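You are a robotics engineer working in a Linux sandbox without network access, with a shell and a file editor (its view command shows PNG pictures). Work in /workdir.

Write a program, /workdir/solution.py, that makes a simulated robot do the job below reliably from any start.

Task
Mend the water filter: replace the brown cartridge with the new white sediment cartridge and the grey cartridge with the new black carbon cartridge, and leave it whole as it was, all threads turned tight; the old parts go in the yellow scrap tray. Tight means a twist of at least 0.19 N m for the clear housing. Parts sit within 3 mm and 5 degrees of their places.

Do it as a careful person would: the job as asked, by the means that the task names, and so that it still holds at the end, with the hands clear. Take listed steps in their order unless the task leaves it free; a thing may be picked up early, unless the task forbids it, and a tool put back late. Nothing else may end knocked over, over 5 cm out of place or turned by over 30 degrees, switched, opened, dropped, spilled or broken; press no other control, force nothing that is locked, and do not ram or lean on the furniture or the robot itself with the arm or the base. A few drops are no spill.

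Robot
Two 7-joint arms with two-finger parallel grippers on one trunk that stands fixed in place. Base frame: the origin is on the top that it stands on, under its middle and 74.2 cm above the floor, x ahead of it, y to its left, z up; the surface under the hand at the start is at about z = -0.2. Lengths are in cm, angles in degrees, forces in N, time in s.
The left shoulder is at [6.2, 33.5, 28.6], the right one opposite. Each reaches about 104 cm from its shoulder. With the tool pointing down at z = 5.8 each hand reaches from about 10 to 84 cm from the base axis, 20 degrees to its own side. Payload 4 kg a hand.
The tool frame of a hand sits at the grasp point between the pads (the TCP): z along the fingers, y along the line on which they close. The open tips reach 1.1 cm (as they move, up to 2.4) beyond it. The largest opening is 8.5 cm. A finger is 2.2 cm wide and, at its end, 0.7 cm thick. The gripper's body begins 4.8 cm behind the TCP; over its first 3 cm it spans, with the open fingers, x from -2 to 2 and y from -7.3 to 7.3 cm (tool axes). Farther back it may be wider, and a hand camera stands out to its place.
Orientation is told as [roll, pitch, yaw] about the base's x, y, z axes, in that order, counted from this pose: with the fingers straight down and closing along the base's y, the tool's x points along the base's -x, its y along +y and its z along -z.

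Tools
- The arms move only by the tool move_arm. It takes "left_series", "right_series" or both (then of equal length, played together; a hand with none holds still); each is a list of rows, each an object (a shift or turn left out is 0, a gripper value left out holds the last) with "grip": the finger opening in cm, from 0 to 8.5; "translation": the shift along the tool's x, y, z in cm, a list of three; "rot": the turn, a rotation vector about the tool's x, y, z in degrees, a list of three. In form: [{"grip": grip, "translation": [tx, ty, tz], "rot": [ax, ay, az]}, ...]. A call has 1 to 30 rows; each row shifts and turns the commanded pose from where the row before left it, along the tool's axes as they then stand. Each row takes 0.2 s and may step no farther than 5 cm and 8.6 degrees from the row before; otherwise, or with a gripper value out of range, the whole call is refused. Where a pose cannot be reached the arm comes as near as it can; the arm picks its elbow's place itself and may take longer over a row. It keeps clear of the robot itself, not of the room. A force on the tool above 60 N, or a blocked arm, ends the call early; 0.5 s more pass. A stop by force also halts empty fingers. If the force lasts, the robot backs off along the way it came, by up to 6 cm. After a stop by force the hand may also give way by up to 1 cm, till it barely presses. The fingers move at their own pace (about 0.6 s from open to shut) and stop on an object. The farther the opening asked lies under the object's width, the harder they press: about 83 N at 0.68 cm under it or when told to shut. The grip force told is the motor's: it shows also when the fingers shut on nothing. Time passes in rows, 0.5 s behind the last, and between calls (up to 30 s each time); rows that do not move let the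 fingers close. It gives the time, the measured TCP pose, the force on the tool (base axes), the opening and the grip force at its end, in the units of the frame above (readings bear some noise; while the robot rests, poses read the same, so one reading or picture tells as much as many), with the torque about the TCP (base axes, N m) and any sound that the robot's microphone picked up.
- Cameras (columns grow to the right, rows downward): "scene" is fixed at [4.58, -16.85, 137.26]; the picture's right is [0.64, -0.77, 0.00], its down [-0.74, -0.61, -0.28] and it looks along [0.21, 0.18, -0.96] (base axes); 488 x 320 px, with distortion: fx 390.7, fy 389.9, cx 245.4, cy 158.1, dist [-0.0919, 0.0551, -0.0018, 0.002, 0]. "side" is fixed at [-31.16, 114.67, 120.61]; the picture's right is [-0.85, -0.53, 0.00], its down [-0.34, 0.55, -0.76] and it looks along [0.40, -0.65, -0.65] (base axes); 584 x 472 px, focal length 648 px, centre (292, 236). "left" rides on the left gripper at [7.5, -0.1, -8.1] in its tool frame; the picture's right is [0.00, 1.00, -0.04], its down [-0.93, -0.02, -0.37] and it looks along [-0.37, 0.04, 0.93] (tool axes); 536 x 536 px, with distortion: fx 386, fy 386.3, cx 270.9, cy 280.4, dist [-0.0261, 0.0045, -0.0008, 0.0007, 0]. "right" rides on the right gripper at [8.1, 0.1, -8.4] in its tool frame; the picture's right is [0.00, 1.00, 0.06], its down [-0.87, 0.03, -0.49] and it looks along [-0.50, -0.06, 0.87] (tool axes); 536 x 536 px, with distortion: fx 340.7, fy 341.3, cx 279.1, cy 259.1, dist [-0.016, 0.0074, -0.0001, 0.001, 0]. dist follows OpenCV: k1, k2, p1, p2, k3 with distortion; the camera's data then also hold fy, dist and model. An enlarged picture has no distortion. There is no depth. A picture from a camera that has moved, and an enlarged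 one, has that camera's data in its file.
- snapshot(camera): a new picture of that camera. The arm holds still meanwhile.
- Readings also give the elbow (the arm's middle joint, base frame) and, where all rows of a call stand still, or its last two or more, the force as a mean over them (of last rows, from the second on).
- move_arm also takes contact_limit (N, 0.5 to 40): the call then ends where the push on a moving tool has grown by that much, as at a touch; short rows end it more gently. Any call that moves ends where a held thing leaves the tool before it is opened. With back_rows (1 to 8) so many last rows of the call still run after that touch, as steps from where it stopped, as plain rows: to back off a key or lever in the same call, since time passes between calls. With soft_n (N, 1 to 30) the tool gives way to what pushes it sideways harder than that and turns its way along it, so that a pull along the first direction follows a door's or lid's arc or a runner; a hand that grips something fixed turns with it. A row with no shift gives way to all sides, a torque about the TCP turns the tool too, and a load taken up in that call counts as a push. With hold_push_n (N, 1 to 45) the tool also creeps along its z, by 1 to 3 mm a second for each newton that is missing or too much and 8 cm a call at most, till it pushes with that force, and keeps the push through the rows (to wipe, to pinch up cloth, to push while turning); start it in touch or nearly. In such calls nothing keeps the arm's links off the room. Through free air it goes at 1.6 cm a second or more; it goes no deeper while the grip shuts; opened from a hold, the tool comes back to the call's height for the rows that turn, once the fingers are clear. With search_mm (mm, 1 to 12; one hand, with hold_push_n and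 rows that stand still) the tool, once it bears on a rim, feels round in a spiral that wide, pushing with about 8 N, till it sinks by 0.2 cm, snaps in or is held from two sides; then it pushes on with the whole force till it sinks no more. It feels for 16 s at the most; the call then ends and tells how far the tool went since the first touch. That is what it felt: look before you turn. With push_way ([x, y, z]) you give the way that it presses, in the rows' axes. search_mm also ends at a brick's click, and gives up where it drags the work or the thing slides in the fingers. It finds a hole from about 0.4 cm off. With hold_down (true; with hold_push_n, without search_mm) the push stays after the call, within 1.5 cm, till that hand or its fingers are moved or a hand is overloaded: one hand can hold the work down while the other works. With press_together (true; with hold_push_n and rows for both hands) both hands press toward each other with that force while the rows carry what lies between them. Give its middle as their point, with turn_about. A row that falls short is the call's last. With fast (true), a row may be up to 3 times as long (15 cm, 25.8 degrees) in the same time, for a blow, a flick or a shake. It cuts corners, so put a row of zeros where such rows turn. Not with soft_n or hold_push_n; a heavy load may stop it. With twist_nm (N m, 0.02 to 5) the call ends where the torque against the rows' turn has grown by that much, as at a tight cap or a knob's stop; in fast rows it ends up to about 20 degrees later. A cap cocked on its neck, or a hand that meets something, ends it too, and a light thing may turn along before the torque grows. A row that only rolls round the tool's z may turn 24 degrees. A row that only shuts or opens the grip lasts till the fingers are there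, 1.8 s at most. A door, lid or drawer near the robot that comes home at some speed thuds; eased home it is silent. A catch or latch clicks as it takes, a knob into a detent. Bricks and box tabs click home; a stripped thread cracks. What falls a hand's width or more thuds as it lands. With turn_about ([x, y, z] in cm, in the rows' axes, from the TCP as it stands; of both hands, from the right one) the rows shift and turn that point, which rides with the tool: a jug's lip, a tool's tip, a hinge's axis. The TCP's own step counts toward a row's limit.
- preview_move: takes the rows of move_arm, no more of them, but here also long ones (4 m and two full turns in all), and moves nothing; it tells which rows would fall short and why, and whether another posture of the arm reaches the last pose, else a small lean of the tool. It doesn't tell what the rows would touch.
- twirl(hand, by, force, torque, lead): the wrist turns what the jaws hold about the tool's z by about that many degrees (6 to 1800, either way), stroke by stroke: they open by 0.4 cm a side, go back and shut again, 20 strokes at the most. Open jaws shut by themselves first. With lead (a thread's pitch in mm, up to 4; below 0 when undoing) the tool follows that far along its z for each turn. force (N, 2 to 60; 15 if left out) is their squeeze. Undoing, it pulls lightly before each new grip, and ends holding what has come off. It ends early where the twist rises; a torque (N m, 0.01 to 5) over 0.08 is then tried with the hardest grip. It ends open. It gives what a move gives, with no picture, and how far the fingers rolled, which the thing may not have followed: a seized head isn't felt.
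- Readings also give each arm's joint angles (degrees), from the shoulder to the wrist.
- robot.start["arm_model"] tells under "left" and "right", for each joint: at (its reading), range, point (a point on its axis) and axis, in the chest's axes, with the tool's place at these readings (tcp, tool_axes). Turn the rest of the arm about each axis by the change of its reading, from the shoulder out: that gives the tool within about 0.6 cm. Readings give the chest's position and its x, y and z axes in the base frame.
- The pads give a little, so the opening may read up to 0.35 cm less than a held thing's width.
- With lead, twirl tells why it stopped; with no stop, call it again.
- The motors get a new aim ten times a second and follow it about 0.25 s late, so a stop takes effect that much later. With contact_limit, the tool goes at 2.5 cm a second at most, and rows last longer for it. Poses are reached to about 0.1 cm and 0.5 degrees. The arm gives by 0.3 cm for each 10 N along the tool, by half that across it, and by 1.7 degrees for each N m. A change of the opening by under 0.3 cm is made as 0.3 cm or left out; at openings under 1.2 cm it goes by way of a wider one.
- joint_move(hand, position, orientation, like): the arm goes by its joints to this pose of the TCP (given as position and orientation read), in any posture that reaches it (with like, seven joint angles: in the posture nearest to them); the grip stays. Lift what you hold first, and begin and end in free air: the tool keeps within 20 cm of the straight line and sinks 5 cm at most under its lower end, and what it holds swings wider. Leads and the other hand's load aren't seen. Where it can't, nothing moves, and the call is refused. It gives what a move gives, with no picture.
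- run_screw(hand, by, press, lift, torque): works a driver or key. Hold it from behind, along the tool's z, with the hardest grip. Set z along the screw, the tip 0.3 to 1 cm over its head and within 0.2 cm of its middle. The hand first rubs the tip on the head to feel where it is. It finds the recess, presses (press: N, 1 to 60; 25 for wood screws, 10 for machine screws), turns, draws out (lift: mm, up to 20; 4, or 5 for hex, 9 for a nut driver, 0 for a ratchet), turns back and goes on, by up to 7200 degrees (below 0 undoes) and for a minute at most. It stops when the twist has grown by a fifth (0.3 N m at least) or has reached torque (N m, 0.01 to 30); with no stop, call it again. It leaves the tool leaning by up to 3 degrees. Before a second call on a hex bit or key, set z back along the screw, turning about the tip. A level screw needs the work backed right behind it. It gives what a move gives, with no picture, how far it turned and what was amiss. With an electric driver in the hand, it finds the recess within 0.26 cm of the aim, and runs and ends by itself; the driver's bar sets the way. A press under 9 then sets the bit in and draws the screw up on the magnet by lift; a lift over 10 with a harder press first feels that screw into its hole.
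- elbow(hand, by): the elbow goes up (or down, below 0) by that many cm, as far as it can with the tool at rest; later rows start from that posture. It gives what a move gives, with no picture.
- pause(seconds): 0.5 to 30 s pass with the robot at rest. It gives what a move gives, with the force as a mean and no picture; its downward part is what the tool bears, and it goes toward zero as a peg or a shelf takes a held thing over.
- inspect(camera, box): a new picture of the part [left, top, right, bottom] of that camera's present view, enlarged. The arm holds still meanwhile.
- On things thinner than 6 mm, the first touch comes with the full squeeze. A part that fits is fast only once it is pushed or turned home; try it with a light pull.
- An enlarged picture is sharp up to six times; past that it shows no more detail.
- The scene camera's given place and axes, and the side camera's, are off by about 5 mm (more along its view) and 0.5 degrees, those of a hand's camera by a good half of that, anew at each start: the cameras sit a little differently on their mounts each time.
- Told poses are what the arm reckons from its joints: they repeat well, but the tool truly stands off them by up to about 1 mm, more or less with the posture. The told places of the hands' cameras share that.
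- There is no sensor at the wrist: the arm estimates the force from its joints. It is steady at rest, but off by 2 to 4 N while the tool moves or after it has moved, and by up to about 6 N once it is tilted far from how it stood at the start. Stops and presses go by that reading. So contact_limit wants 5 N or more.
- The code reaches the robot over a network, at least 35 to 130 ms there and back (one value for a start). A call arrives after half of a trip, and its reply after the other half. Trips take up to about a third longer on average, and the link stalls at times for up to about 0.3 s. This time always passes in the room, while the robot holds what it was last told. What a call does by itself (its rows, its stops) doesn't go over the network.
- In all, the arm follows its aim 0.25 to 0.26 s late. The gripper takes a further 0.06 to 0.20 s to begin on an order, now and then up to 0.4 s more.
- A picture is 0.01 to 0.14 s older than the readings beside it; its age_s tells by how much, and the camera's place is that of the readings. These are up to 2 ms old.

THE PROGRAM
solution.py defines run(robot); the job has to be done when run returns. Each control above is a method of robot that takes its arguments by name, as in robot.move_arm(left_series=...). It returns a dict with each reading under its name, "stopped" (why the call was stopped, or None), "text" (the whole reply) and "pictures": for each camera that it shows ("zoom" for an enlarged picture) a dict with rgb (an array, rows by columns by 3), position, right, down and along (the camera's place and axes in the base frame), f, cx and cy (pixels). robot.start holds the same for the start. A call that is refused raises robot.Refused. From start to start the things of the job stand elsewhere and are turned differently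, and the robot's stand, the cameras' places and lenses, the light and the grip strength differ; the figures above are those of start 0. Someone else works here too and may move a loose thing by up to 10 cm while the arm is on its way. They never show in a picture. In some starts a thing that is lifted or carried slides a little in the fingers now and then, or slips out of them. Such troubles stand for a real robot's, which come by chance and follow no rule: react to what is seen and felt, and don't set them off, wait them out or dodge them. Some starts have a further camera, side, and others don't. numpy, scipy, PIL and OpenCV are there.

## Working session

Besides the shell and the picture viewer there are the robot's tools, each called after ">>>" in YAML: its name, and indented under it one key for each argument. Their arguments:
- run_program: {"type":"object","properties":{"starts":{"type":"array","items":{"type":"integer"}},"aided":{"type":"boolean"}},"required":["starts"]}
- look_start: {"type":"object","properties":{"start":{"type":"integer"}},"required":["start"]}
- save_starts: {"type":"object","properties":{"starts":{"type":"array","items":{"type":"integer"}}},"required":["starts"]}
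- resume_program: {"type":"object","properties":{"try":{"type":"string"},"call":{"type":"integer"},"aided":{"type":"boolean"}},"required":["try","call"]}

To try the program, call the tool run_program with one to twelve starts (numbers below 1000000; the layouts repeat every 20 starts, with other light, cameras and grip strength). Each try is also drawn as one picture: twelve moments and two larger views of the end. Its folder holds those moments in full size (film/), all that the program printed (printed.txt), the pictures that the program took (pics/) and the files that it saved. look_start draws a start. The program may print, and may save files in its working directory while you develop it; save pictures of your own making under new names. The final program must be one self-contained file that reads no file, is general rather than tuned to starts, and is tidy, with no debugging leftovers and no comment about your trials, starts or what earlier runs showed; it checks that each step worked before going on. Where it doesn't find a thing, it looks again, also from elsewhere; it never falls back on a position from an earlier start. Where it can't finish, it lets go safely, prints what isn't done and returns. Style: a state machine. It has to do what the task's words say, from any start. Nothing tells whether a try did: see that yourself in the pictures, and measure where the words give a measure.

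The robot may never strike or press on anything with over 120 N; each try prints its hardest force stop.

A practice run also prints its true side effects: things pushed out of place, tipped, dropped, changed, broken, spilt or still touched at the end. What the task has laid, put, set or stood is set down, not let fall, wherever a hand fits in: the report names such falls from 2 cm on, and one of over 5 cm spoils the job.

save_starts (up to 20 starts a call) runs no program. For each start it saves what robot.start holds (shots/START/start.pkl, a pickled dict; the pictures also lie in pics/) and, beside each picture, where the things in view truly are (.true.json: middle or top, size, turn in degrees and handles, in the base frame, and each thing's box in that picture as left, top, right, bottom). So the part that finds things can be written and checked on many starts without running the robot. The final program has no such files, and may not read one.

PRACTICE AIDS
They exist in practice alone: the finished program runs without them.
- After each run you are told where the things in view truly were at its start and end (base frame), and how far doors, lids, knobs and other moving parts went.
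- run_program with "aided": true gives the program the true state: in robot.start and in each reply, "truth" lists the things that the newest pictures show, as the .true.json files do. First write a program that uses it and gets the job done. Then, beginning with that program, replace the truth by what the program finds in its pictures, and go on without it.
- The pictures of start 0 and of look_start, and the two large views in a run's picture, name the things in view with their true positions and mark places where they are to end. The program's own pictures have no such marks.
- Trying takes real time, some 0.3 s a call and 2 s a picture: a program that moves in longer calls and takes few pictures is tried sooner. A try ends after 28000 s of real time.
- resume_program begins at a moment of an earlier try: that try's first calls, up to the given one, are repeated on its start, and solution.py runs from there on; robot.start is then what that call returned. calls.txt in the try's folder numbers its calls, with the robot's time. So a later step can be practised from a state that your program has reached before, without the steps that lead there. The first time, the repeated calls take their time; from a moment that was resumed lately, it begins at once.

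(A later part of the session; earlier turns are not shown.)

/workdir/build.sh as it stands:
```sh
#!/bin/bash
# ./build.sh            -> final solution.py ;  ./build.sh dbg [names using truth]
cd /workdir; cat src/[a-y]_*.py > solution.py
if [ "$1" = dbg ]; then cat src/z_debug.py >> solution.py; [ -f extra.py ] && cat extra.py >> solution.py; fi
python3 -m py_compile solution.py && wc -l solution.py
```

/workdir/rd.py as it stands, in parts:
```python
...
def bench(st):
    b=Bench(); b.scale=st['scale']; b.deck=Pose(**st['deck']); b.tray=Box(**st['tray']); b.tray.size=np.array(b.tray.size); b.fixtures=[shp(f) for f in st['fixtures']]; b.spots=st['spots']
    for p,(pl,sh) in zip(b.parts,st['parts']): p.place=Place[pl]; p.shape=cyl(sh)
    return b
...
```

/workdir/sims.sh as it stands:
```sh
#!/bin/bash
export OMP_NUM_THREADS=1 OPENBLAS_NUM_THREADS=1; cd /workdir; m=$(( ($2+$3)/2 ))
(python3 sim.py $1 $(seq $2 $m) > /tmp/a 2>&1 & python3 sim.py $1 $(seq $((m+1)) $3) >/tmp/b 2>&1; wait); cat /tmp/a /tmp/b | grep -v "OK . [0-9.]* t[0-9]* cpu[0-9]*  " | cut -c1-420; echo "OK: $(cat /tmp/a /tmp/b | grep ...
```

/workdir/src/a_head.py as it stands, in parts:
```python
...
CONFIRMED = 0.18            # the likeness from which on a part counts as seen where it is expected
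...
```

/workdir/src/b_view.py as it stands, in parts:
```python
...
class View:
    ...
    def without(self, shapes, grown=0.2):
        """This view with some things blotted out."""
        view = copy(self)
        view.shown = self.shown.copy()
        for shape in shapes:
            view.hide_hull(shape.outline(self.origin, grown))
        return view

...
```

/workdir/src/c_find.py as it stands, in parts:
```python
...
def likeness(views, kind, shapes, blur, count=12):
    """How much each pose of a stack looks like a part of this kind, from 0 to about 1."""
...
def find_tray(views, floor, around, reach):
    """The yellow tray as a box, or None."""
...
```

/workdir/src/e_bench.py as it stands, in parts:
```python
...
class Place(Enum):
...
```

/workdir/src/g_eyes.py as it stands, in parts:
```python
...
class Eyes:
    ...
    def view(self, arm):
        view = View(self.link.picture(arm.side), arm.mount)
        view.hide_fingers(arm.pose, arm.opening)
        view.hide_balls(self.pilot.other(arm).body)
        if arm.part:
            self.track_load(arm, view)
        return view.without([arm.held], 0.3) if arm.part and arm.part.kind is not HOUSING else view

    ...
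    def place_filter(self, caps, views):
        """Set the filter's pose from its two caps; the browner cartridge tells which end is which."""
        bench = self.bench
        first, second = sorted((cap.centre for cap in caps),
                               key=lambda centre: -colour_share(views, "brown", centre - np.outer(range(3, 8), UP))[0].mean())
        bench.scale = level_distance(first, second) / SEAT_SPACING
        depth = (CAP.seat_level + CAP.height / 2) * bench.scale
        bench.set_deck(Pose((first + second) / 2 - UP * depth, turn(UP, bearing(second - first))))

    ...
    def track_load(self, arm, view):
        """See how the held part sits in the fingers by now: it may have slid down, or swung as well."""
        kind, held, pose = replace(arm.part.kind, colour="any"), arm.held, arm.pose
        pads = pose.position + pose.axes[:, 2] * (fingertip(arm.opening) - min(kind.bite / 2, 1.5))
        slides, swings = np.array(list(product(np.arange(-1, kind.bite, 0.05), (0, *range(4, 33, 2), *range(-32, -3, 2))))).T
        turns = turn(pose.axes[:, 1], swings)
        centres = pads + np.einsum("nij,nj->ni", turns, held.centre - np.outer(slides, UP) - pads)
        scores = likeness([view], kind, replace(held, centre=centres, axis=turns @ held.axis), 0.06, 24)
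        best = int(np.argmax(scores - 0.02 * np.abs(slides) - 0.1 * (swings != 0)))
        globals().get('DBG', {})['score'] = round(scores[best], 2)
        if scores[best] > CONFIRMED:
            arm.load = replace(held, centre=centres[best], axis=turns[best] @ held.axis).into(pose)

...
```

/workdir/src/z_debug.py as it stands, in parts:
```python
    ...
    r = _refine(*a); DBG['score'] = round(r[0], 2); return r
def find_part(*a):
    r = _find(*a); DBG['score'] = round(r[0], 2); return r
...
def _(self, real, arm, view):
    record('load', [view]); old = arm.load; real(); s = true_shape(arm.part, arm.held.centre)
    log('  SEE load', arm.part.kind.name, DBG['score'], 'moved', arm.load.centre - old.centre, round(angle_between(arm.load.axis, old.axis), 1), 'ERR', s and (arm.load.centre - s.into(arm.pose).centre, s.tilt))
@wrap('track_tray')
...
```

```bash
cd /workdir && python3 - <<'E'
p='src/g_eyes.py'; s=open(p).read()
s=s.replace("        globals().get('DBG', {})['score'] = round(scores[best], 2)\n        if scores[best] > CONFIRMED:","        if scores[best] > 0.15:")
s=s.replace('''        bench = self.bench
        tray = find_tray(views,''','''        bench = self.bench
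        views = [view.without([part.shape for part in bench.parts if part.place is Place.SCRAPPED]) for view in views]
        tray = find_tray(views,''')
open(p,'w').write(s)
p='src/z_debug.py'; s=open(p).read()
s=s.replace("def find_part(*a):","_like = likeness\ndef likeness(*a):\n    r = _like(*a); DBG['like'] = round(r.max(), 2); return r\ndef find_part(*a):").replace("arm.part.kind.name, DBG['score']","arm.part.kind.name, DBG['like']")
open(p,'w').write(s)
E
time ./sims.sh 0.1 0 39
```

```text
0 FAIL r 144.0 t660 cpu6 {'UNSCREW: the clear housing slipped out of the fi': 1, 'FIT: the white sediment cartridge slipped out of': 1, 'STAND: no hand can get at the white sediment car': 7} [('clear', 1), ('white', 8)] [('clear housing', ([25., -4., 3.]), ([ 0.6, -0.8, 0. ])), ('white sediment cartridge', ([33., 18., 3.]), ([ 0.3, -1. , 0. ]))]
1 FAIL r 144.0 t638 cpu5 {'SCRAP: the grey cartridge slipped out of the fin': 1, 'STAND: no hand can get at the grey cartridge': 7} [('grey ', 8)] [('grey cartridge', ([27., -8., 2.]), ([0.3, 0.9, 0. ]))]
2 OK l 144.0 t1425 cpu8 {'UNCAP: the blue end cap slipped out of the finge': 1, 'FIT: the blue end cap slipped out of the fingers': 1} [('blue ', 2)] [('blue end cap', ([ 33., -11.,  2.]), ([0., 0., 1.])), ('blue end cap', ([ 31., -14.,  2.]), ([0.6, 0.8, 0. ]))]
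3 OK r 144.0 t1309 cpu6 {'UNCAP: the blue end cap slipped out of the finge': 1} [('blue ', 1)] [('blue end cap', ([ 40., -20.,  2.]), ([-0.7, -0.7, 0. ]))]
4 FAIL l 144.0 t439 cpu4 {'UNCAP: the blue end cap slipped out of the finge': 1, 'STAND: no hand can get at the blue end cap': 7} [('blue ', 8)] [('blue end cap', ([43., 7., 1.]), ([-0., -0., -1.]))]
5 OK l 144.0 t1670 cpu10 {'UNCAP: the blue end cap slipped out of the finge': 1, 'STAND: the blue end cap slipped out of the finge': 1} [('blue ', 7)] [('blue end cap', ([ 27., -16.,  2.]), ([-0., -0., -1.])), ('blue end cap', ([46., 44., 1.]), ([-0., -0., -1.]))]
6 FAIL l 144.0 t1055 cpu8 {'FIT: the white sediment cartridge slipped out of': 1, 'FIT: the clear housing slipped out of the finger': 1, 'STAND: no hand can get at the clear housing': 7} [('black', 1), ('white', 1), ('clear', 8)] [('white sediment cartridge', ([47., 26., 3.]), ([ 0., -1., 0.])), ('clear housing', ([46., 16., 4.]), ([ 0.5, -0.9, 0. ]))]
7 OK r 144.0 t1451 cpu8 {'SCRAP: the brown cartridge slipped out of the fi': 1, 'FIT: the black carbon cartridge slipped out of t': 1} [('black', 2)] [('brown cartridge', ([44., 7., 5.]), ([0., 0., 1.])), ('black carbon cartridge', ([ 23., -14.,  2.]), ([0.2, 1. , 0. ]))]
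9 OK r 144.0 t1621 cpu11 {'FIT: the white sediment cartridge slipped out of': 1, 'FIT: the clear housing slipped out of the finger': 1} [('white', 2), ('clear', 3)] [('white sediment cartridge', ([35., 20., 3.]), ([-1. , 0.1, 0. ])), ('clear housing', ([ 46., -34.,  3.]), ([0.7, 0.7, 0. ]))]
11 OK r 144.0 t1393 cpu8 {'UNCAP: the blue end cap slipped out of the finge': 1, 'FIT: the blue end cap slipped out of the fingers': 1} [('blue ', 1)] [('blue end cap', ([31., -2., 2.]), ([0., 0., 1.])), ('blue end cap', ([30., -3., 2.]), ([-0.9, -0.3, 0. ]))]
12 OK l 144.0 t1438 cpu9 {'SCRAP: the grey cartridge slipped out of the fin': 1, 'FIT: the blue end cap slipped out of the fingers': 1} [('blue ', 2)] [('grey cartridge', ([ 35., -17.,  5.]), ([0., 0., 1.])), ('blue end cap', ([45., 12., 2.]), ([-0., -0., -1.]))]
13 FAIL l 144.0 t877 cpu7 {'UNCAP: the blue end cap slipped out of the finge': 1, 'FIT: the black carbon cartridge slipped out of t': 1, 'STAND: no hand can get at the blue end cap': 7} [('black', 1), ('blue ', 7)] [('blue end cap', ([41., -6., 2.]), ([0., 0., 1.])), ('black carbon cartridge', ([28., 17., 2.]), ([ 0.5, -0.9, 0. ]))]
14 OK l 144.0 t1447 cpu9 {'FIT: the black carbon cartridge slipped out of t': 1, 'FIT: the clear housing slipped out of the finger': 1} [('black', 1)] [('black carbon cartridge', ([19., 28., 3.]), ([-0.1, -1. , 0. ])), ('clear housing', ([42., 32., 7.]), ([0., 0., 1.]))]
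15 OK l 144.0 t1531 cpu10 {'UNCAP: the blue end cap slipped out of the finge': 1, 'FIT: the clear housing slipped out of the finger': 1} [('blue ', 2), ('clear', 1)] [('blue end cap', ([49., 11., 2.]), ([ 0.9, -0.4, 0. ])), ('clear housing', ([25., 12., 4.]), ([ 0.7, -0.7, 0. ]))]
16 OK r 144.0 t1709 cpu14 {'UNSCREW: the clear housing slipped out of the fi': 1, 'STAND: the clear housing slipped out of the fing': 1} [('clear', 7)] [('clear housing', ([ 23., -21.,  3.]), ([ 0.3, -1. , 0. ])), ('clear housing', ([24., 7., 3.]), ([0.9, 0.5, 0. ]))]
17 OK l 144.0 t1437 cpu8 {'SCRAP: the grey cartridge slipped out of the fin': 2} [('grey ', 2)] [('grey cartridge', ([ 29., -17.,  2.]), ([ 0.8, -0.5, 0. ])), ('grey cartridge', ([ 39., -29.,  2.]), ([-1. , -0.1, 0. ]))]
18 OK l 144.0 t1424 cpu8 {'UNCAP: the blue end cap slipped out of the finge': 1, 'FIT: the clear housing slipped out of the finger': 1} [('clear', 1)] [('blue end cap', ([29., 9., 2.]), ([0., 0., 1.])), ('clear housing', ([39., 38., 3.]), ([-0.5, 0.9, 0. ]))]
19 OK l 144.0 t1463 cpu8 {'UNCAP: the blue end cap slipped out of the finge': 1, 'STAND: the blue end cap slipped out of the finge': 1} [('blue ', 3)] [('blue end cap', ([32., 9., 1.]), ([-0., -0., -1.])), ('blue end cap', ([31., 5., 1.]), ([-0., -0., -1.]))]
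20 FAIL r 144.0 t465 cpu3 {'UNCAP: the blue end cap slipped out of the finge': 1, 'STAND: the blue end cap slipped out of the finge': 1, 'STAND: no hand can get at the blue end cap': 6} [('blue ', 8)] [('blue end cap', ([ 17., -50.,  1.]), ([ 1. , -0.1, 0. ])), ('blue end cap', ([ 50., -23.,  1.]), ([ 0.4, -0.9, 0. ]))]
21 OK r 144.0 t1468 cpu8 {'UNCAP: the blue end cap slipped out of the finge': 1, 'STAND: the blue end cap slipped out of the finge': 1} [('blue ', 3)] [('blue end cap', ([26., -8., 2.]), ([-0., -0., -1.])), ('blue end cap', ([ 31., -49.,  1.]), ([-0.9, -0.4, 0. ]))]
22 OK l 144.0 t1630 cpu9 {'UNSCREW: the clear housing slipped out of the fi': 1, 'SCRAP: the grey cartridge slipped out of the fin': 1} [('clear', 1), ('grey ', 3)] [('clear housing', ([28., -5., 4.]), ([-0.1, -1. , 0. ])), ('grey cartridge', ([ 33., -34.,  3.]), ([0.9, 0.4, 0. ]))]
23 OK r 144.0 t1483 cpu9 {'FIT: the black carbon cartridge slipped out of t': 1, 'FIT: the blue end cap slipped out of the fingers': 1} [('black', 1), ('blue ', 2)] [('black carbon cartridge', ([26., -8., 2.]), ([-0.9, 0.4, 0. ])), ('blue end cap', ([29., -8., 2.]), ([ 0.7, -0.7, 0. ]))]
24 OK l 120.0 t1563 cpu8 {'SCRAP: the brown cartridge slipped out of the fi': 2} [('brown', 4)] [('brown cartridge', ([ 31., -18.,  3.]), ([ 0.8, -0.6, 0. ])), ('brown cartridge', ([26., 14., 2.]), ([ 0.5, -0.9, 0. ]))]
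25 FAIL l 144.0 t313 cpu3 {'UNSCREW: the clear housing slipped out of the fi': 1, 'STAND: no hand can get at the clear housing': 7} [('clear', 8)] [('clear housing', ([24., 2., 3.]), ([-0.1, 1. , 0. ]))]
27 FAIL r None t161 cpu2 {'STAND: no hand can get at the black carbon cartr': 7} [('black', 8)] 
28 FAIL r 144.0 t409 cpu3 {'UNCAP: the blue end cap slipped out of the finge': 1, 'STAND: no hand can get at the blue end cap': 7} [('blue ', 8)] [('blue end cap', ([48., 5., 1.]), ([-0., -0., -1.]))]
29 OK r 144.0 t1529 cpu12 {'STAND: the white sediment cartridge slipped out ': 1, 'UNSCREW: the clear housing slipped out of the fi': 1} [('white', 2), ('clear', 3)] [('white sediment cartridge', ([36., 39., 2.]), ([-1. , -0.1, 0. ])), ('clear housing', ([26., 27., 4.]), ([-0.8, 0.6, 0. ]))]
30 OK l 144.0 t1645 cpu11 {'UNSCREW: the clear housing slipped out of the fi': 1, 'STAND: the clear housing slipped out of the fing': 1} [('clear', 7)] [('clear housing', ([58., -7., 3.]), ([0.1, 1. , 0. ])), ('clear housing', ([39., -9., 3.]), ([0.8, 0.6, 0. ]))]
31 FAIL r 144.0 t294 cpu3 {'UNSCREW: the clear housing slipped out of the fi': 1, 'STAND: no hand can get at the clear housing': 7} [('clear', 8)] [('clear housing', ([61., 0., 3.]), ([ 0.3, -1. , 0. ]))]
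32 OK l 144.0 t1377 cpu8 {'FIT: the blue end cap slipped out of the fingers': 1} [('blue ', 2)] [('blue end cap', ([ 33., -12.,  2.]), ([ 0.8, -0.6, 0. ]))]
33 FAIL l 144.0 t1185 cpu10 {'SCRAP: the grey cartridge slipped out of the fin': 1, 'FIT: the blue end cap slipped out of the fingers': 1} [('blue ', 8)] [('grey cartridge', ([ 23., -13.,  5.]), ([0., 0., 1.])), ('blue end cap', ([ 25., -12.,  2.]), ([ 0.4, -0.9, 0. ]))]
34 OK l 144.0 t1553 cpu9 {'FIT: the clear housing slipped out of the finger': 2} [('clear', 2)] [('clear housing', ([36., 38., 3.]), ([-0.8, -0.6, 0. ])), ('clear housing', ([20., 51., 3.]), ([ 0.9, -0.3, 0. ]))]
35 OK l 144.0 t1342 cpu7 {'UNCAP: the blue end cap slipped out of the finge': 1, 'FIT: the white sediment cartridge slipped out of': 1} [('white', 1)] [('blue end cap', ([ 36., -15.,  2.]), ([0., 0., 1.])), ('white sediment cartridge', ([33., 23., 3.]), ([0.8, 0.6, 0. ]))]
36 OK r 144.0 t1488 cpu10 {'FIT: the clear housing slipped out of the finger': 2} [('clear', 2)] [('clear housing', ([ 34., -55.,  2.]), ([-0.9, -0.4, 0. ])), ('clear housing', ([ 48., -43.,  2.]), ([ 0.3, -1. , 0. ]))]
37 OK l 144.0 t1488 cpu14 {'UNSCREW: the clear housing slipped out of the fi': 1, 'STAND: the clear housing slipped out of the fing': 1} [('clear', 3)] [('clear housing', ([ 27., -11.,  3.]), ([-0.7, -0.7, 0. ])), ('clear housing', ([ 17., -27.,  2.]), ([-0.3, 0.9, 0. ]))]
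38 FAIL l 144.0 t525 cpu4 {'SCRAP: the brown cartridge slipped out of the fi': 1, 'STAND: no hand can get at the brown cartridge': 7} [('brown', 8)] [('brown cartridge', ([29., 11., 3.]), ([-0.3, 1. , 0. ]))]
OK: 28
real	2m37.749s
user	4m17.598s
sys	0m0.518s
```

```bash
cd /workdir && ./build.sh dbg && python3 t10.py filter,search,tray 017_start209 | cut -c1-170 | awk 'NR%3==1'
```

```text
2031 solution.py
017_start209
2 search 43 None ('white sediment cartridge', 0.28, array([ 0.06,  0.08, -0.1 ]), array([-0.01,  1.  ,  0.  ]), 90, 'false', 0.24) 5.7s
8 filter 97 0.9 [0. 0. 0. 0.] 0.1s
17 filter 209 0.87 [ 0.  0. -0.  0.] 0.2s
30 filter 267 0.98 [-0.  0. -0.  0.] 0.1s
41 filter 319 0.99 [-0. -0.  0. -0.] 0.1s
55 filter 404 1.0 [ 0. -0. -0. -0.] 0.2s
64 tray 549 0.96 (array([-0.03, -0.05, -0.25]), array([11.98, 13.14,  2.5 ]), [12.1, 13.3, 2.6]) 0.3s
```

>>> run_program:
  starts: [0,7,203,204,205,208,212,213,215,216,217,218]
  aided: true

```text
start 0: the program ran to its end; ended at 1346 s after 542 calls; force stops 0; side effects: none; picture: runs/018_start0/film.png
truly, at the start (base frame, cm): white sediment cartridge middle [32.7, 34.4, 5.2], turned -34.0 degrees; black carbon cartridge middle [51.3, 29.2, 4.2], turned -144.0 degrees; blue end cap middle [36.8, 7.7, 14.2], turned -87.0 degrees; clear housing middle [36.8, 7.7, 10.5], turned 164.0 degrees; blue end cap middle [37.3, -2.5, 14.2], turned -87.0 degrees; clear housing middle [37.3, -2.5, 10.4], turned -18.0 degrees; brown cartridge middle [36.8, 7.7, 8.9], turned -87.0 degrees; grey cartridge middle [37.3, -2.5, 8.9], turned -87.0 degrees; scrap top [30.2, -20.8, 1.2], turned 71.0 degrees; water filter leaflet middle [55.3, 0.5, 13.1], turned -94.0 degrees; water filter base middle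 [37.1, 1.5, 7.7], turned -87.0 degrees; yellow scrap tray middle [30.2, -20.8, 2.0], turned 71.0 degrees; grey board middle [30.7, 3.5, 0.3], turned -94.0 degrees
truly, at the end (base frame, cm): white sediment cartridge middle [37.1, 7.7, 8.9], turned -81.0 degrees; black carbon cartridge middle [37.5, -2.5, 8.9], turned 105.0 degrees; blue end cap middle [37.1, 7.8, 14.2], turned -171.0 degrees; clear housing middle [37.1, 7.8, 10.3], turned -176.0 degrees; blue end cap middle [37.4, -2.4, 14.2], turned 56.0 degrees; clear housing middle [37.4, -2.4, 10.3], turned 37.0 degrees; brown cartridge middle [25.8, -22.6, 5.6], turned -156.0 degrees; grey cartridge middle [34.5, -19.1, 5.6], turned -144.0 degrees; scrap top [30.1, -20.8, 1.2], turned 71.0 degrees
FIT: the fingers did not get the blue end cap
The filter has its new cartridges and is closed tight; the old ones are in the tray.
real 3068 calls 542

start 7: the program ran to its end; ended at 173 s after 61 calls; force stops 0; side effects: none; picture: runs/018_start7/film.png
truly, at the start (base frame, cm): white sediment cartridge middle [36.8, 25.1, 4.8], turned -82.0 degrees; black carbon cartridge middle [60.4, 20.0, 1.1], turned 84.0 degrees; blue end cap middle [37.4, -0.8, 14.1], turned -80.0 degrees; clear housing middle [37.4, -0.8, 10.1], turned -10.0 degrees; blue end cap middle [39.2, -11.1, 14.1], turned -80.0 degrees; clear housing middle [39.2, -11.1, 10.2], turned 52.0 degrees; brown cartridge middle [37.4, -0.8, 8.6], turned -80.0 degrees; grey cartridge middle [39.2, -11.1, 8.6], turned -80.0 degrees; scrap top [32.2, -29.3, 0.7], turned 77.0 degrees; water filter leaflet middle [60.7, -7.4, 12.6], turned -99.0 degrees; water filter base middle [38.5, -7.0, 7.4], turned -80.0 degrees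; yellow scrap tray middle [32.2, -29.3, 1.5], turned 77.0 degrees; grey board middle [35.0, -3.7, -0.2], turned -97.0 degrees
truly, at the end (base frame, cm): white sediment cartridge middle [36.8, 25.1, 4.8], turned -82.0 degrees; black carbon cartridge middle [60.4, 20.0, 1.1], turned 84.0 degrees; blue end cap middle [37.4, -0.8, 14.1], turned -80.0 degrees; clear housing middle [37.4, -0.8, 10.1], turned -10.0 degrees; blue end cap middle [39.2, -11.1, 14.1], turned -80.0 degrees; clear housing middle [39.2, -11.1, 10.2], turned 52.0 degrees; brown cartridge middle [37.4, -0.8, 8.6], turned -80.0 degrees; grey cartridge middle [39.2, -11.1, 8.6], turned -80.0 degrees; scrap top [32.2, -29.3, 0.7], turned 77.0 degrees; yellow scrap tray middle [32.2, -29.3, 1.5], turned 77.0 degrees
STAND: no hand can get at the black carbon cartridge
STAND: no hand can get at the black carbon cartridge
STAND: no hand can get at the black carbon cartridge
STAND: no hand can get at the black carbon cartridge
STAND: no hand can get at the black carbon cartridge
STAND: no hand can get at the black carbon cartridge
STAND: no hand can get at the black carbon cartridge
Not done: stand the black carbon cartridge, unscrew the clear housing, unscrew the clear housing, uncap the blue end cap, uncap the blue end cap, scrap the brown cartridge, fit the white sediment cartridge, scrap the grey cartridge, fit the black carbon cartridge, tighten the clear housing, tighten the clear housing
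real 227 calls 61

start 203: the program ran to its end; ended at 202 s after 72 calls; force stops 0; side effects: none; picture: runs/018_start203/film.png
truly, at the start (base frame, cm): white sediment cartridge middle [29.6, 15.2, 4.9], turned -73.0 degrees; black carbon cartridge middle [42.1, 26.1, 4.9], turned 143.0 degrees; blue end cap middle [36.6, -0.1, 14.0], turned -87.0 degrees; clear housing middle [36.6, -0.1, 10.3], turned 164.0 degrees; blue end cap middle [37.1, -10.3, 14.0], turned -87.0 degrees; clear housing middle [37.1, -10.3, 10.2], turned 135.0 degrees; brown cartridge middle [36.6, -0.1, 8.6], turned -87.0 degrees; grey cartridge middle [37.1, -10.3, 8.6], turned -87.0 degrees; scrap top [30.6, -32.4, 0.9], turned 94.0 degrees; yellow scrap tray middle [30.6, -32.4, 1.8], turned 94.0 degrees; water filter leaflet middle [57.1, 0.5, 12.8], turned -91.0 degrees; water filter base middle [36.9, -6.3, 7.4], turned -87.0 degrees; grey board middle [30.9, -4.1, 0.0], turned -89.0 degrees
truly, at the end (base frame, cm): white sediment cartridge middle [29.6, 15.2, 4.9], turned -73.0 degrees; black carbon cartridge middle [42.1, 26.1, 4.9], turned 143.0 degrees; blue end cap middle [36.6, -0.1, 14.0], turned -87.0 degrees; clear housing middle [36.6, -0.1, 10.3], turned 164.0 degrees; blue end cap middle [37.1, -10.3, 14.0], turned -87.0 degrees; clear housing middle [37.1, -10.3, 10.2], turned 135.0 degrees; brown cartridge middle [36.6, -0.1, 8.6], turned -87.0 degrees; grey cartridge middle [37.1, -10.3, 8.6], turned -87.0 degrees; scrap top [30.6, -32.4, 0.9], turned 94.0 degrees; yellow scrap tray middle [30.6, -32.4, 1.8], turned 94.0 degrees
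UNSCREW: there is no room to turn the housing
UNSCREW: there is no room to turn the housing
UNSCREW: there is no room to turn the housing
UNSCREW: there is no room to turn the housing
UNSCREW: there is no room to turn the housing
UNSCREW: there is no room to turn the housing
UNSCREW: there is no room to turn the housing
Not done: unscrew the clear housing, unscrew the clear housing, uncap the blue end cap, uncap the blue end cap, scrap the brown cartridge, fit the white sediment cartridge, scrap the grey cartridge, fit the black carbon cartridge, tighten the clear housing, tighten the clear housing
real 267 calls 72

start 204: the program ran to its end; ended at 1277 s after 527 calls; force stops 0; side effects: none; picture: runs/018_start204/film.png
truly, at the start (base frame, cm): white sediment cartridge middle [38.1, 34.6, 5.0], turned -108.0 degrees; black carbon cartridge middle [33.2, 43.8, 4.1], turned -1.0 degrees; blue end cap middle [36.0, 12.7, 14.6], turned -92.0 degrees; clear housing middle [36.0, 12.7, 10.6], turned 32.0 degrees; blue end cap middle [35.7, 1.9, 14.6], turned -92.0 degrees; clear housing middle [35.7, 1.9, 10.6], turned 62.0 degrees; brown cartridge middle [36.0, 12.7, 9.0], turned -92.0 degrees; grey cartridge middle [35.7, 1.9, 9.0], turned -92.0 degrees; scrap top [31.7, -18.7, 0.8], turned 96.0 degrees; water filter leaflet middle [57.3, 9.8, 12.7], turned -90.0 degrees; water filter base middle [35.9, 6.2, 7.7], turned -92.0 degrees; grey board middle [30.9, 6.5, -0.1], turned -90.0 degrees; yellow scrap tray middle [31.7, -18.7, 1.7], turned 96.0 degrees
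truly, at the end (base frame, cm): white sediment cartridge middle [36.4, 12.9, 9.0], turned -138.0 degrees; black carbon cartridge middle [36.0, 2.0, 9.0], turned -71.0 degrees; blue end cap middle [36.3, 12.9, 14.6], turned 160.0 degrees; clear housing middle [36.3, 12.9, 10.5], turned -92.0 degrees; blue end cap middle [35.9, 2.1, 14.6], turned -77.0 degrees; clear housing middle [35.9, 2.1, 10.5], turned -43.0 degrees; brown cartridge middle [28.4, -22.2, 5.5], turned -104.0 degrees; grey cartridge middle [35.3, -14.8, 5.5], turned -118.0 degrees; scrap top [31.8, -18.5, 0.8], turned 96.0 degrees; red gift box left inner wall middle [3.7, -68.7, -0.4], turned to -0.0 degrees (shut 90.0, open 0.0); red gift box left lid wing middle [19.3, -77.1, -0.4], turned to 0.0 degrees (shut 90.0, open 0.0)
truly, parts that move: red gift box left inner wall turns from 90 (shut) to 0 (open) degrees: -0 at the start, -0 to -0 on the way, -0 at the end; red gift box left lid wing turns from 90 (shut) to 0 (open) degrees: 0 at the start, 0 to 0 on the way, 0 at the end
FIT: the fingers did not get the blue end cap
The filter has its new cartridges and is closed tight; the old ones are in the tray.
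real 2370 calls 527

start 205: the program ran to its end; ended at 1310 s after 520 calls; force stops 0; side effects: none; picture: runs/018_start205/film.png
truly, at the start (base frame, cm): white sediment cartridge middle [30.1, 18.8, 5.3], turned -41.0 degrees; black carbon cartridge middle [29.9, 31.0, 5.3], turned 83.0 degrees; blue end cap middle [33.5, 3.5, 15.2], turned -92.0 degrees; clear housing middle [33.5, 3.5, 11.1], turned 80.0 degrees; blue end cap middle [33.1, -7.7, 15.2], turned -92.0 degrees; clear housing middle [33.1, -7.7, 10.9], turned -92.0 degrees; brown cartridge middle [33.5, 3.5, 9.3], turned -92.0 degrees; grey cartridge middle [33.1, -7.7, 9.3], turned -92.0 degrees; scrap top [25.4, -28.9, 0.8], turned 93.0 degrees; water filter leaflet middle [52.8, -2.7, 12.7], turned -92.0 degrees; water filter base middle [33.3, -3.2, 8.0], turned -92.0 degrees; yellow scrap tray middle [25.4, -28.9, 1.6], turned 93.0 degrees; grey board middle [27.8, -2.0, 0.0], turned -92.0 degrees
truly, at the end (base frame, cm): white sediment cartridge middle [33.6, 3.3, 9.3], turned -49.0 degrees; black carbon cartridge middle [33.4, -8.0, 9.3], turned 23.0 degrees; blue end cap middle [33.7, 3.2, 15.2], turned -112.0 degrees; clear housing middle [33.7, 3.2, 10.9], turned -121.0 degrees; blue end cap middle [33.4, -7.9, 15.2], turned -82.0 degrees; clear housing middle [33.4, -7.9, 10.9], turned 46.0 degrees; brown cartridge middle [21.6, -26.6, 5.7], turned -88.0 degrees; grey cartridge middle [29.4, -31.7, 5.7], turned 161.0 degrees; scrap top [25.5, -29.1, 0.8], turned 93.0 degrees; yellow scrap tray middle [25.5, -29.1, 1.6], turned 93.0 degrees
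CHECK: the robot refused a call (it found no way there; nothing moved)
The filter has its new cartridges and is closed tight; the old ones are in the tray.
real 2423 calls 519

start 208: the program ran to its end; ended at 1481 s after 609 calls; force stops 0; side effects: none; picture: runs/018_start208/film.png
truly, at the start (base frame, cm): white sediment cartridge middle [34.1, 33.6, 4.3], turned -154.0 degrees; black carbon cartridge middle [49.2, 27.3, 4.3], turned -104.0 degrees; blue end cap middle [36.9, 2.6, 15.0], turned -71.0 degrees; clear housing middle [36.9, 2.6, 10.8], turned -38.0 degrees; blue end cap middle [40.4, -7.8, 15.0], turned -71.0 degrees; clear housing middle [40.4, -7.8, 10.8], turned -71.0 degrees; brown cartridge middle [36.9, 2.6, 9.2], turned -71.0 degrees; grey cartridge middle [40.4, -7.8, 9.2], turned -71.0 degrees; scrap top [38.1, -29.5, 0.8], turned 86.0 degrees; water filter leaflet middle [60.8, -3.6, 12.8], turned -83.0 degrees; water filter base middle [39.0, -3.7, 7.9], turned -71.0 degrees; yellow scrap tray middle [38.1, -29.5, 1.6], turned 86.0 degrees; grey board middle [34.3, -4.7, 0.0], turned -84.0 degrees
truly, at the end (base frame, cm): white sediment cartridge middle [36.0, 3.3, 9.2], turned 163.0 degrees; black carbon cartridge middle [40.0, -7.1, 9.2], turned -135.0 degrees; blue end cap middle [36.2, 3.3, 15.0], turned -131.0 degrees; clear housing middle [36.2, 3.3, 10.8], turned -167.0 degrees; blue end cap middle [40.0, -7.1, 15.0], turned -77.0 degrees; clear housing middle [40.0, -7.1, 10.8], turned -171.0 degrees; brown cartridge middle [41.9, -26.7, 5.6], turned -119.0 degrees; grey cartridge middle [34.4, -31.7, 5.6], turned -60.0 degrees; scrap top [38.2, -29.2, 0.8], turned 86.0 degrees
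FIT: the cap did not snap home
FIT: the cap did not snap home
FIT: the fingers did not get the blue end cap
The filter has its new cartridges and is closed tight; the old ones are in the tray.
real 2460 calls 609

start 212: the program ran to its end; ended at 1354 s after 547 calls; force stops 0; side effects: none; picture: runs/018_start212/film.png
truly, at the start (base frame, cm): white sediment cartridge middle [42.4, 23.1, 5.4], turned 78.0 degrees; black carbon cartridge middle [39.5, 31.3, 5.4], turned 60.0 degrees; blue end cap middle [41.9, 1.3, 14.8], turned -90.0 degrees; clear housing middle [41.9, 1.3, 10.7], turned -90.0 degrees; blue end cap middle [41.9, -9.3, 14.8], turned -90.0 degrees; clear housing middle [41.9, -9.3, 10.9], turned 57.0 degrees; brown cartridge middle [41.9, 1.3, 9.2], turned -90.0 degrees; grey cartridge middle [41.9, -9.3, 9.2], turned -90.0 degrees; scrap top [36.8, -27.8, 1.2], turned -167.0 degrees; yellow scrap tray middle [36.8, -27.8, 2.0], turned -167.0 degrees; water filter base middle [41.9, -5.1, 8.0], turned -90.0 degrees; water filter leaflet middle [61.8, -2.5, 13.1], turned -95.0 degrees; grey board middle [36.2, -1.9, 0.3], turned -92.0 degrees
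truly, at the end (base frame, cm): white sediment cartridge middle [42.1, 1.1, 9.2], turned 116.0 degrees; black carbon cartridge middle [42.2, -9.5, 9.2], turned 27.0 degrees; blue end cap middle [42.1, 1.1, 14.8], turned -107.0 degrees; clear housing middle [42.1, 1.1, 10.7], turned 66.0 degrees; blue end cap middle [42.1, -9.4, 14.8], turned -101.0 degrees; clear housing middle [42.1, -9.4, 10.7], turned 45.0 degrees; brown cartridge middle [33.6, -25.7, 5.8], turned -99.0 degrees; grey cartridge middle [40.3, -30.2, 5.8], turned -66.0 degrees; scrap top [37.0, -27.9, 1.2], turned -167.0 degrees
The filter has its new cartridges and is closed tight; the old ones are in the tray.
real 2629 calls 547

start 213: the program ran to its end; ended at 1258 s after 504 calls; force stops 0; side effects: none; picture: runs/018_start213/film.png
truly, at the start (base frame, cm): white sediment cartridge middle [38.6, 28.0, 5.1], turned 83.0 degrees; black carbon cartridge middle [31.2, 20.8, 5.1], turned -127.0 degrees; blue end cap middle [34.2, 5.6, 14.1], turned -90.0 degrees; clear housing middle [34.2, 5.6, 10.2], turned -90.0 degrees; blue end cap middle [34.3, -4.5, 14.1], turned -90.0 degrees; clear housing middle [34.3, -4.5, 10.2], turned -90.0 degrees; brown cartridge middle [34.2, 5.6, 8.8], turned -90.0 degrees; grey cartridge middle [34.3, -4.5, 8.8], turned -90.0 degrees; scrap top [27.8, -23.8, 1.1], turned 97.0 degrees; water filter leaflet middle [53.0, -2.8, 13.0], turned -90.0 degrees; yellow scrap tray middle [27.8, -23.8, 1.9], turned 97.0 degrees; water filter base middle [34.3, -0.5, 7.6], turned -90.0 degrees; grey board middle [27.9, -0.4, 0.2], turned -92.0 degrees
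truly, at the end (base frame, cm): white sediment cartridge middle [34.6, 5.5, 8.8], turned 50.0 degrees; black carbon cartridge middle [34.8, -4.8, 8.8], turned -164.0 degrees; blue end cap middle [34.7, 5.4, 14.1], turned -119.0 degrees; clear housing middle [34.7, 5.4, 10.2], turned 137.0 degrees; blue end cap middle [34.7, -4.7, 14.1], turned 49.0 degrees; clear housing middle [34.7, -4.7, 10.2], turned 122.0 degrees; brown cartridge middle [31.6, -20.8, 5.5], turned -116.0 degrees; grey cartridge middle [24.7, -27.1, 5.5], turned -131.0 degrees; scrap top [28.1, -24.0, 1.1], turned 97.0 degrees
The filter has its new cartridges and is closed tight; the old ones are in the tray.
real 2414 calls 504

start 215: the program ran to its end; ended at 1321 s after 534 calls; force stops 0; side effects: none; picture: runs/018_start215/film.png
truly, at the start (base frame, cm): white sediment cartridge middle [33.4, 24.6, 5.7], turned -130.0 degrees; black carbon cartridge middle [44.4, 24.0, 5.7], turned -137.0 degrees; blue end cap middle [40.3, 3.7, 15.8], turned -70.0 degrees; clear housing middle [40.3, 3.7, 11.6], turned 139.0 degrees; blue end cap middle [44.2, -7.1, 15.8], turned -70.0 degrees; clear housing middle [44.2, -7.1, 11.4], turned -70.0 degrees; brown cartridge middle [40.3, 3.7, 9.8], turned -70.0 degrees; grey cartridge middle [44.2, -7.1, 9.8], turned -70.0 degrees; scrap top [35.8, -23.0, 1.1], turned 164.0 degrees; yellow scrap tray middle [35.8, -23.0, 2.0], turned 164.0 degrees; water filter base middle [42.6, -2.8, 8.5], turned -70.0 degrees; water filter leaflet middle [62.6, 4.1, 13.0], turned -87.0 degrees; grey board middle [35.8, 0.2, 0.2], turned -87.0 degrees
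truly, at the end (base frame, cm): white sediment cartridge middle [40.5, 3.6, 9.8], turned -177.0 degrees; black carbon cartridge middle [44.6, -7.3, 9.8], turned -170.0 degrees; blue end cap middle [40.5, 3.5, 15.8], turned 26.0 degrees; clear housing middle [40.5, 3.5, 11.4], turned -74.0 degrees; blue end cap middle [44.4, -7.2, 15.8], turned -106.0 degrees; clear housing middle [44.4, -7.2, 11.4], turned -21.0 degrees; brown cartridge middle [33.8, -19.8, 6.1], turned -95.0 degrees; grey cartridge middle [37.6, -26.4, 6.1], turned -100.0 degrees; scrap top [36.0, -23.2, 1.1], turned 164.0 degrees; red gift box left inner wall middle [12.6, -76.3, -0.1], turned to -0.0 degrees (shut 90.0, open 0.0)
truly, parts that move: red gift box left inner wall turns from 90 (shut) to 0 (open) degrees: -0 at the start, -0 to -0 on the way, -0 at the end
The filter has its new cartridges and is closed tight; the old ones are in the tray.
real 2537 calls 534

start 216: the program ran to its end; ended at 1824 s after 810 calls; force stops 0; side effects: none; picture: runs/018_start216/film.png
truly, at the start (base frame, cm): white sediment cartridge middle [38.7, 3.9, 4.7], turned -163.0 degrees; black carbon cartridge middle [33.6, 13.0, 4.7], turned -76.0 degrees; blue end cap middle [35.7, -10.2, 14.4], turned -95.0 degrees; clear housing middle [35.7, -10.2, 10.4], turned 150.0 degrees; blue end cap middle [34.7, -21.0, 14.4], turned -95.0 degrees; clear housing middle [34.7, -21.0, 10.2], turned -95.0 degrees; brown cartridge middle [35.7, -10.2, 8.6], turned -95.0 degrees; grey cartridge middle [34.7, -21.0, 8.6], turned -95.0 degrees; scrap top [27.8, -39.9, 0.4], turned -7.0 degrees; water filter leaflet middle [57.9, -13.6, 12.3], turned -93.0 degrees; yellow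 scrap tray middle [27.8, -39.9, 1.2], turned -7.0 degrees; water filter base middle [35.1, -16.8, 7.3], turned -95.0 degrees; grey board middle [31.9, -14.6, -0.5], turned -95.0 degrees
truly, at the end (base frame, cm): white sediment cartridge middle [36.0, -10.5, 8.6], turned 172.0 degrees; black carbon cartridge middle [34.9, -21.3, 8.6], turned -100.0 degrees; blue end cap middle [35.9, -10.4, 14.4], turned 59.0 degrees; clear housing middle [47.3, -46.6, 5.3], turned 156.0 degrees; blue end cap middle [39.3, 10.4, 1.0], turned 63.0 degrees; clear housing middle [36.3, -54.7, 5.3], turned -4.0 degrees; brown cartridge middle [30.0, -43.0, 5.1], turned -161.0 degrees; grey cartridge middle [30.4, -37.6, 5.1], turned 30.0 degrees; scrap top [27.9, -40.0, 0.4], turned -7.0 degrees; yellow scrap tray middle [27.9, -40.0, 1.2], turned -7.0 degrees
truly, parts that move: red gift box left inner wall turns from 90 (shut) to 0 (open) degrees: -0 at the start, -0 to -0 on the way, -0 at the end; red gift box left lid wing turns from 90 (shut) to 0 (open) degrees: 0 at the start, 0 to 0 on the way, 0 at the end; red gift box left wall top turns from 90 (shut) to 0 (open) degrees: -0 at the start, -0 to -0 on the way, -0 at the end; red gift box left back ear turns from 90 (shut) to 0 (open) degrees: 0 at the start, 0 to 0 on the way, 0 at the end; red gift box left outer wall turns from 90 (shut) to 0 (open) degrees: -0 at the start, -0 to -0 on the way, -0 at the end
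FIT: the cap did not snap home
FIT: the cap did not snap home
FIT: the cap did not snap home
FIT: the cap did not snap home
FIT: the fingers did not get the blue end cap
FIT: the cap did not snap home
FIT: the cap did not snap home
FIT: the cap did not snap home
FIT: the cap did not snap home
FIT: the cap did not snap home
FIT: the cap did not snap home
FIT: the cap did not snap home
Not done: fit the blue end cap, fit the clear housing, tighten the clear housing, fit the clear housing, tighten the clear housing
real 2485 calls 810

start 217: the program ran to its end; ended at 1271 s after 513 calls; force stops 0; side effects: none; picture: runs/018_start217/film.png
truly, at the start (base frame, cm): white sediment cartridge middle [29.3, 24.3, 4.6], turned -64.0 degrees; black carbon cartridge middle [44.0, 20.4, 4.6], turned -7.0 degrees; blue end cap middle [39.4, 1.3, 14.0], turned -87.0 degrees; clear housing middle [39.4, 1.3, 9.9], turned -87.0 degrees; blue end cap middle [39.9, -9.2, 14.0], turned -87.0 degrees; clear housing middle [39.9, -9.2, 9.9], turned -87.0 degrees; brown cartridge middle [39.4, 1.3, 8.4], turned -87.0 degrees; grey cartridge middle [39.9, -9.2, 8.4], turned -87.0 degrees; scrap top [38.6, -29.1, 0.5], turned 96.0 degrees; water filter leaflet middle [61.8, -1.6, 12.4], turned -87.0 degrees; water filter base middle [39.7, -5.0, 7.2], turned -87.0 degrees; yellow scrap tray middle [38.6, -29.1, 1.3], turned 96.0 degrees; grey board middle [35.8, -1.7, -0.4], turned -86.0 degrees
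truly, at the end (base frame, cm): white sediment cartridge middle [39.7, 1.2, 8.4], turned -96.0 degrees; black carbon cartridge middle [40.0, -9.4, 8.4], turned -28.0 degrees; blue end cap middle [39.6, 1.2, 14.0], turned 2.0 degrees; clear housing middle [39.6, 1.2, 9.9], turned 46.0 degrees; blue end cap middle [40.1, -9.3, 14.0], turned -78.0 degrees; clear housing middle [40.1, -9.3, 9.9], turned 28.0 degrees; brown cartridge middle [42.3, -32.0, 5.0], turned -120.0 degrees; grey cartridge middle [35.0, -26.1, 5.0], turned -64.0 degrees; scrap top [38.7, -29.1, 0.5], turned 96.0 degrees
The filter has its new cartridges and is closed tight; the old ones are in the tray.
real 2404 calls 513

start 218: the program ran to its end; ended at 1314 s after 522 calls; force stops 0; side effects: none; picture: runs/018_start218/film.png
truly, at the start (base frame, cm): white sediment cartridge middle [42.4, 29.3, 5.7], turned -113.0 degrees; black carbon cartridge middle [34.0, 42.8, 4.7], turned 18.0 degrees; blue end cap middle [37.9, 7.2, 16.0], turned -98.0 degrees; clear housing middle [37.9, 7.2, 11.6], turned -98.0 degrees; blue end cap middle [36.3, -4.2, 16.0], turned -98.0 degrees; clear housing middle [36.3, -4.2, 11.8], turned 151.0 degrees; brown cartridge middle [37.9, 7.2, 9.9], turned -98.0 degrees; grey cartridge middle [36.3, -4.2, 9.9], turned -98.0 degrees; scrap top [29.6, -23.7, 1.1], turned 88.0 degrees; water filter base middle [36.9, 0.3, 8.6], turned -98.0 degrees; grey board middle [30.5, 2.1, 0.2], turned -92.0 degrees; water filter leaflet middle [56.5, -0.3, 13.0], turned -93.0 degrees; yellow scrap tray middle [29.6, -23.7, 1.9], turned 88.0 degrees
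truly, at the end (base frame, cm): white sediment cartridge middle [38.3, 7.1, 9.9], turned -157.0 degrees; black carbon cartridge middle [36.8, -4.5, 9.9], turned -49.0 degrees; blue end cap middle [38.2, 7.1, 16.0], turned -106.0 degrees; clear housing middle [38.2, 7.1, 11.6], turned -131.0 degrees; blue end cap middle [36.7, -4.4, 16.0], turned -98.0 degrees; clear housing middle [36.7, -4.4, 11.6], turned -177.0 degrees; brown cartridge middle [26.0, -20.5, 6.1], turned -138.0 degrees; grey cartridge middle [33.0, -26.7, 6.1], turned 166.0 degrees; scrap top [29.5, -23.7, 1.1], turned 88.0 degrees
The filter has its new cartridges and is closed tight; the old ones are in the tray.
real 2408 calls 522
```

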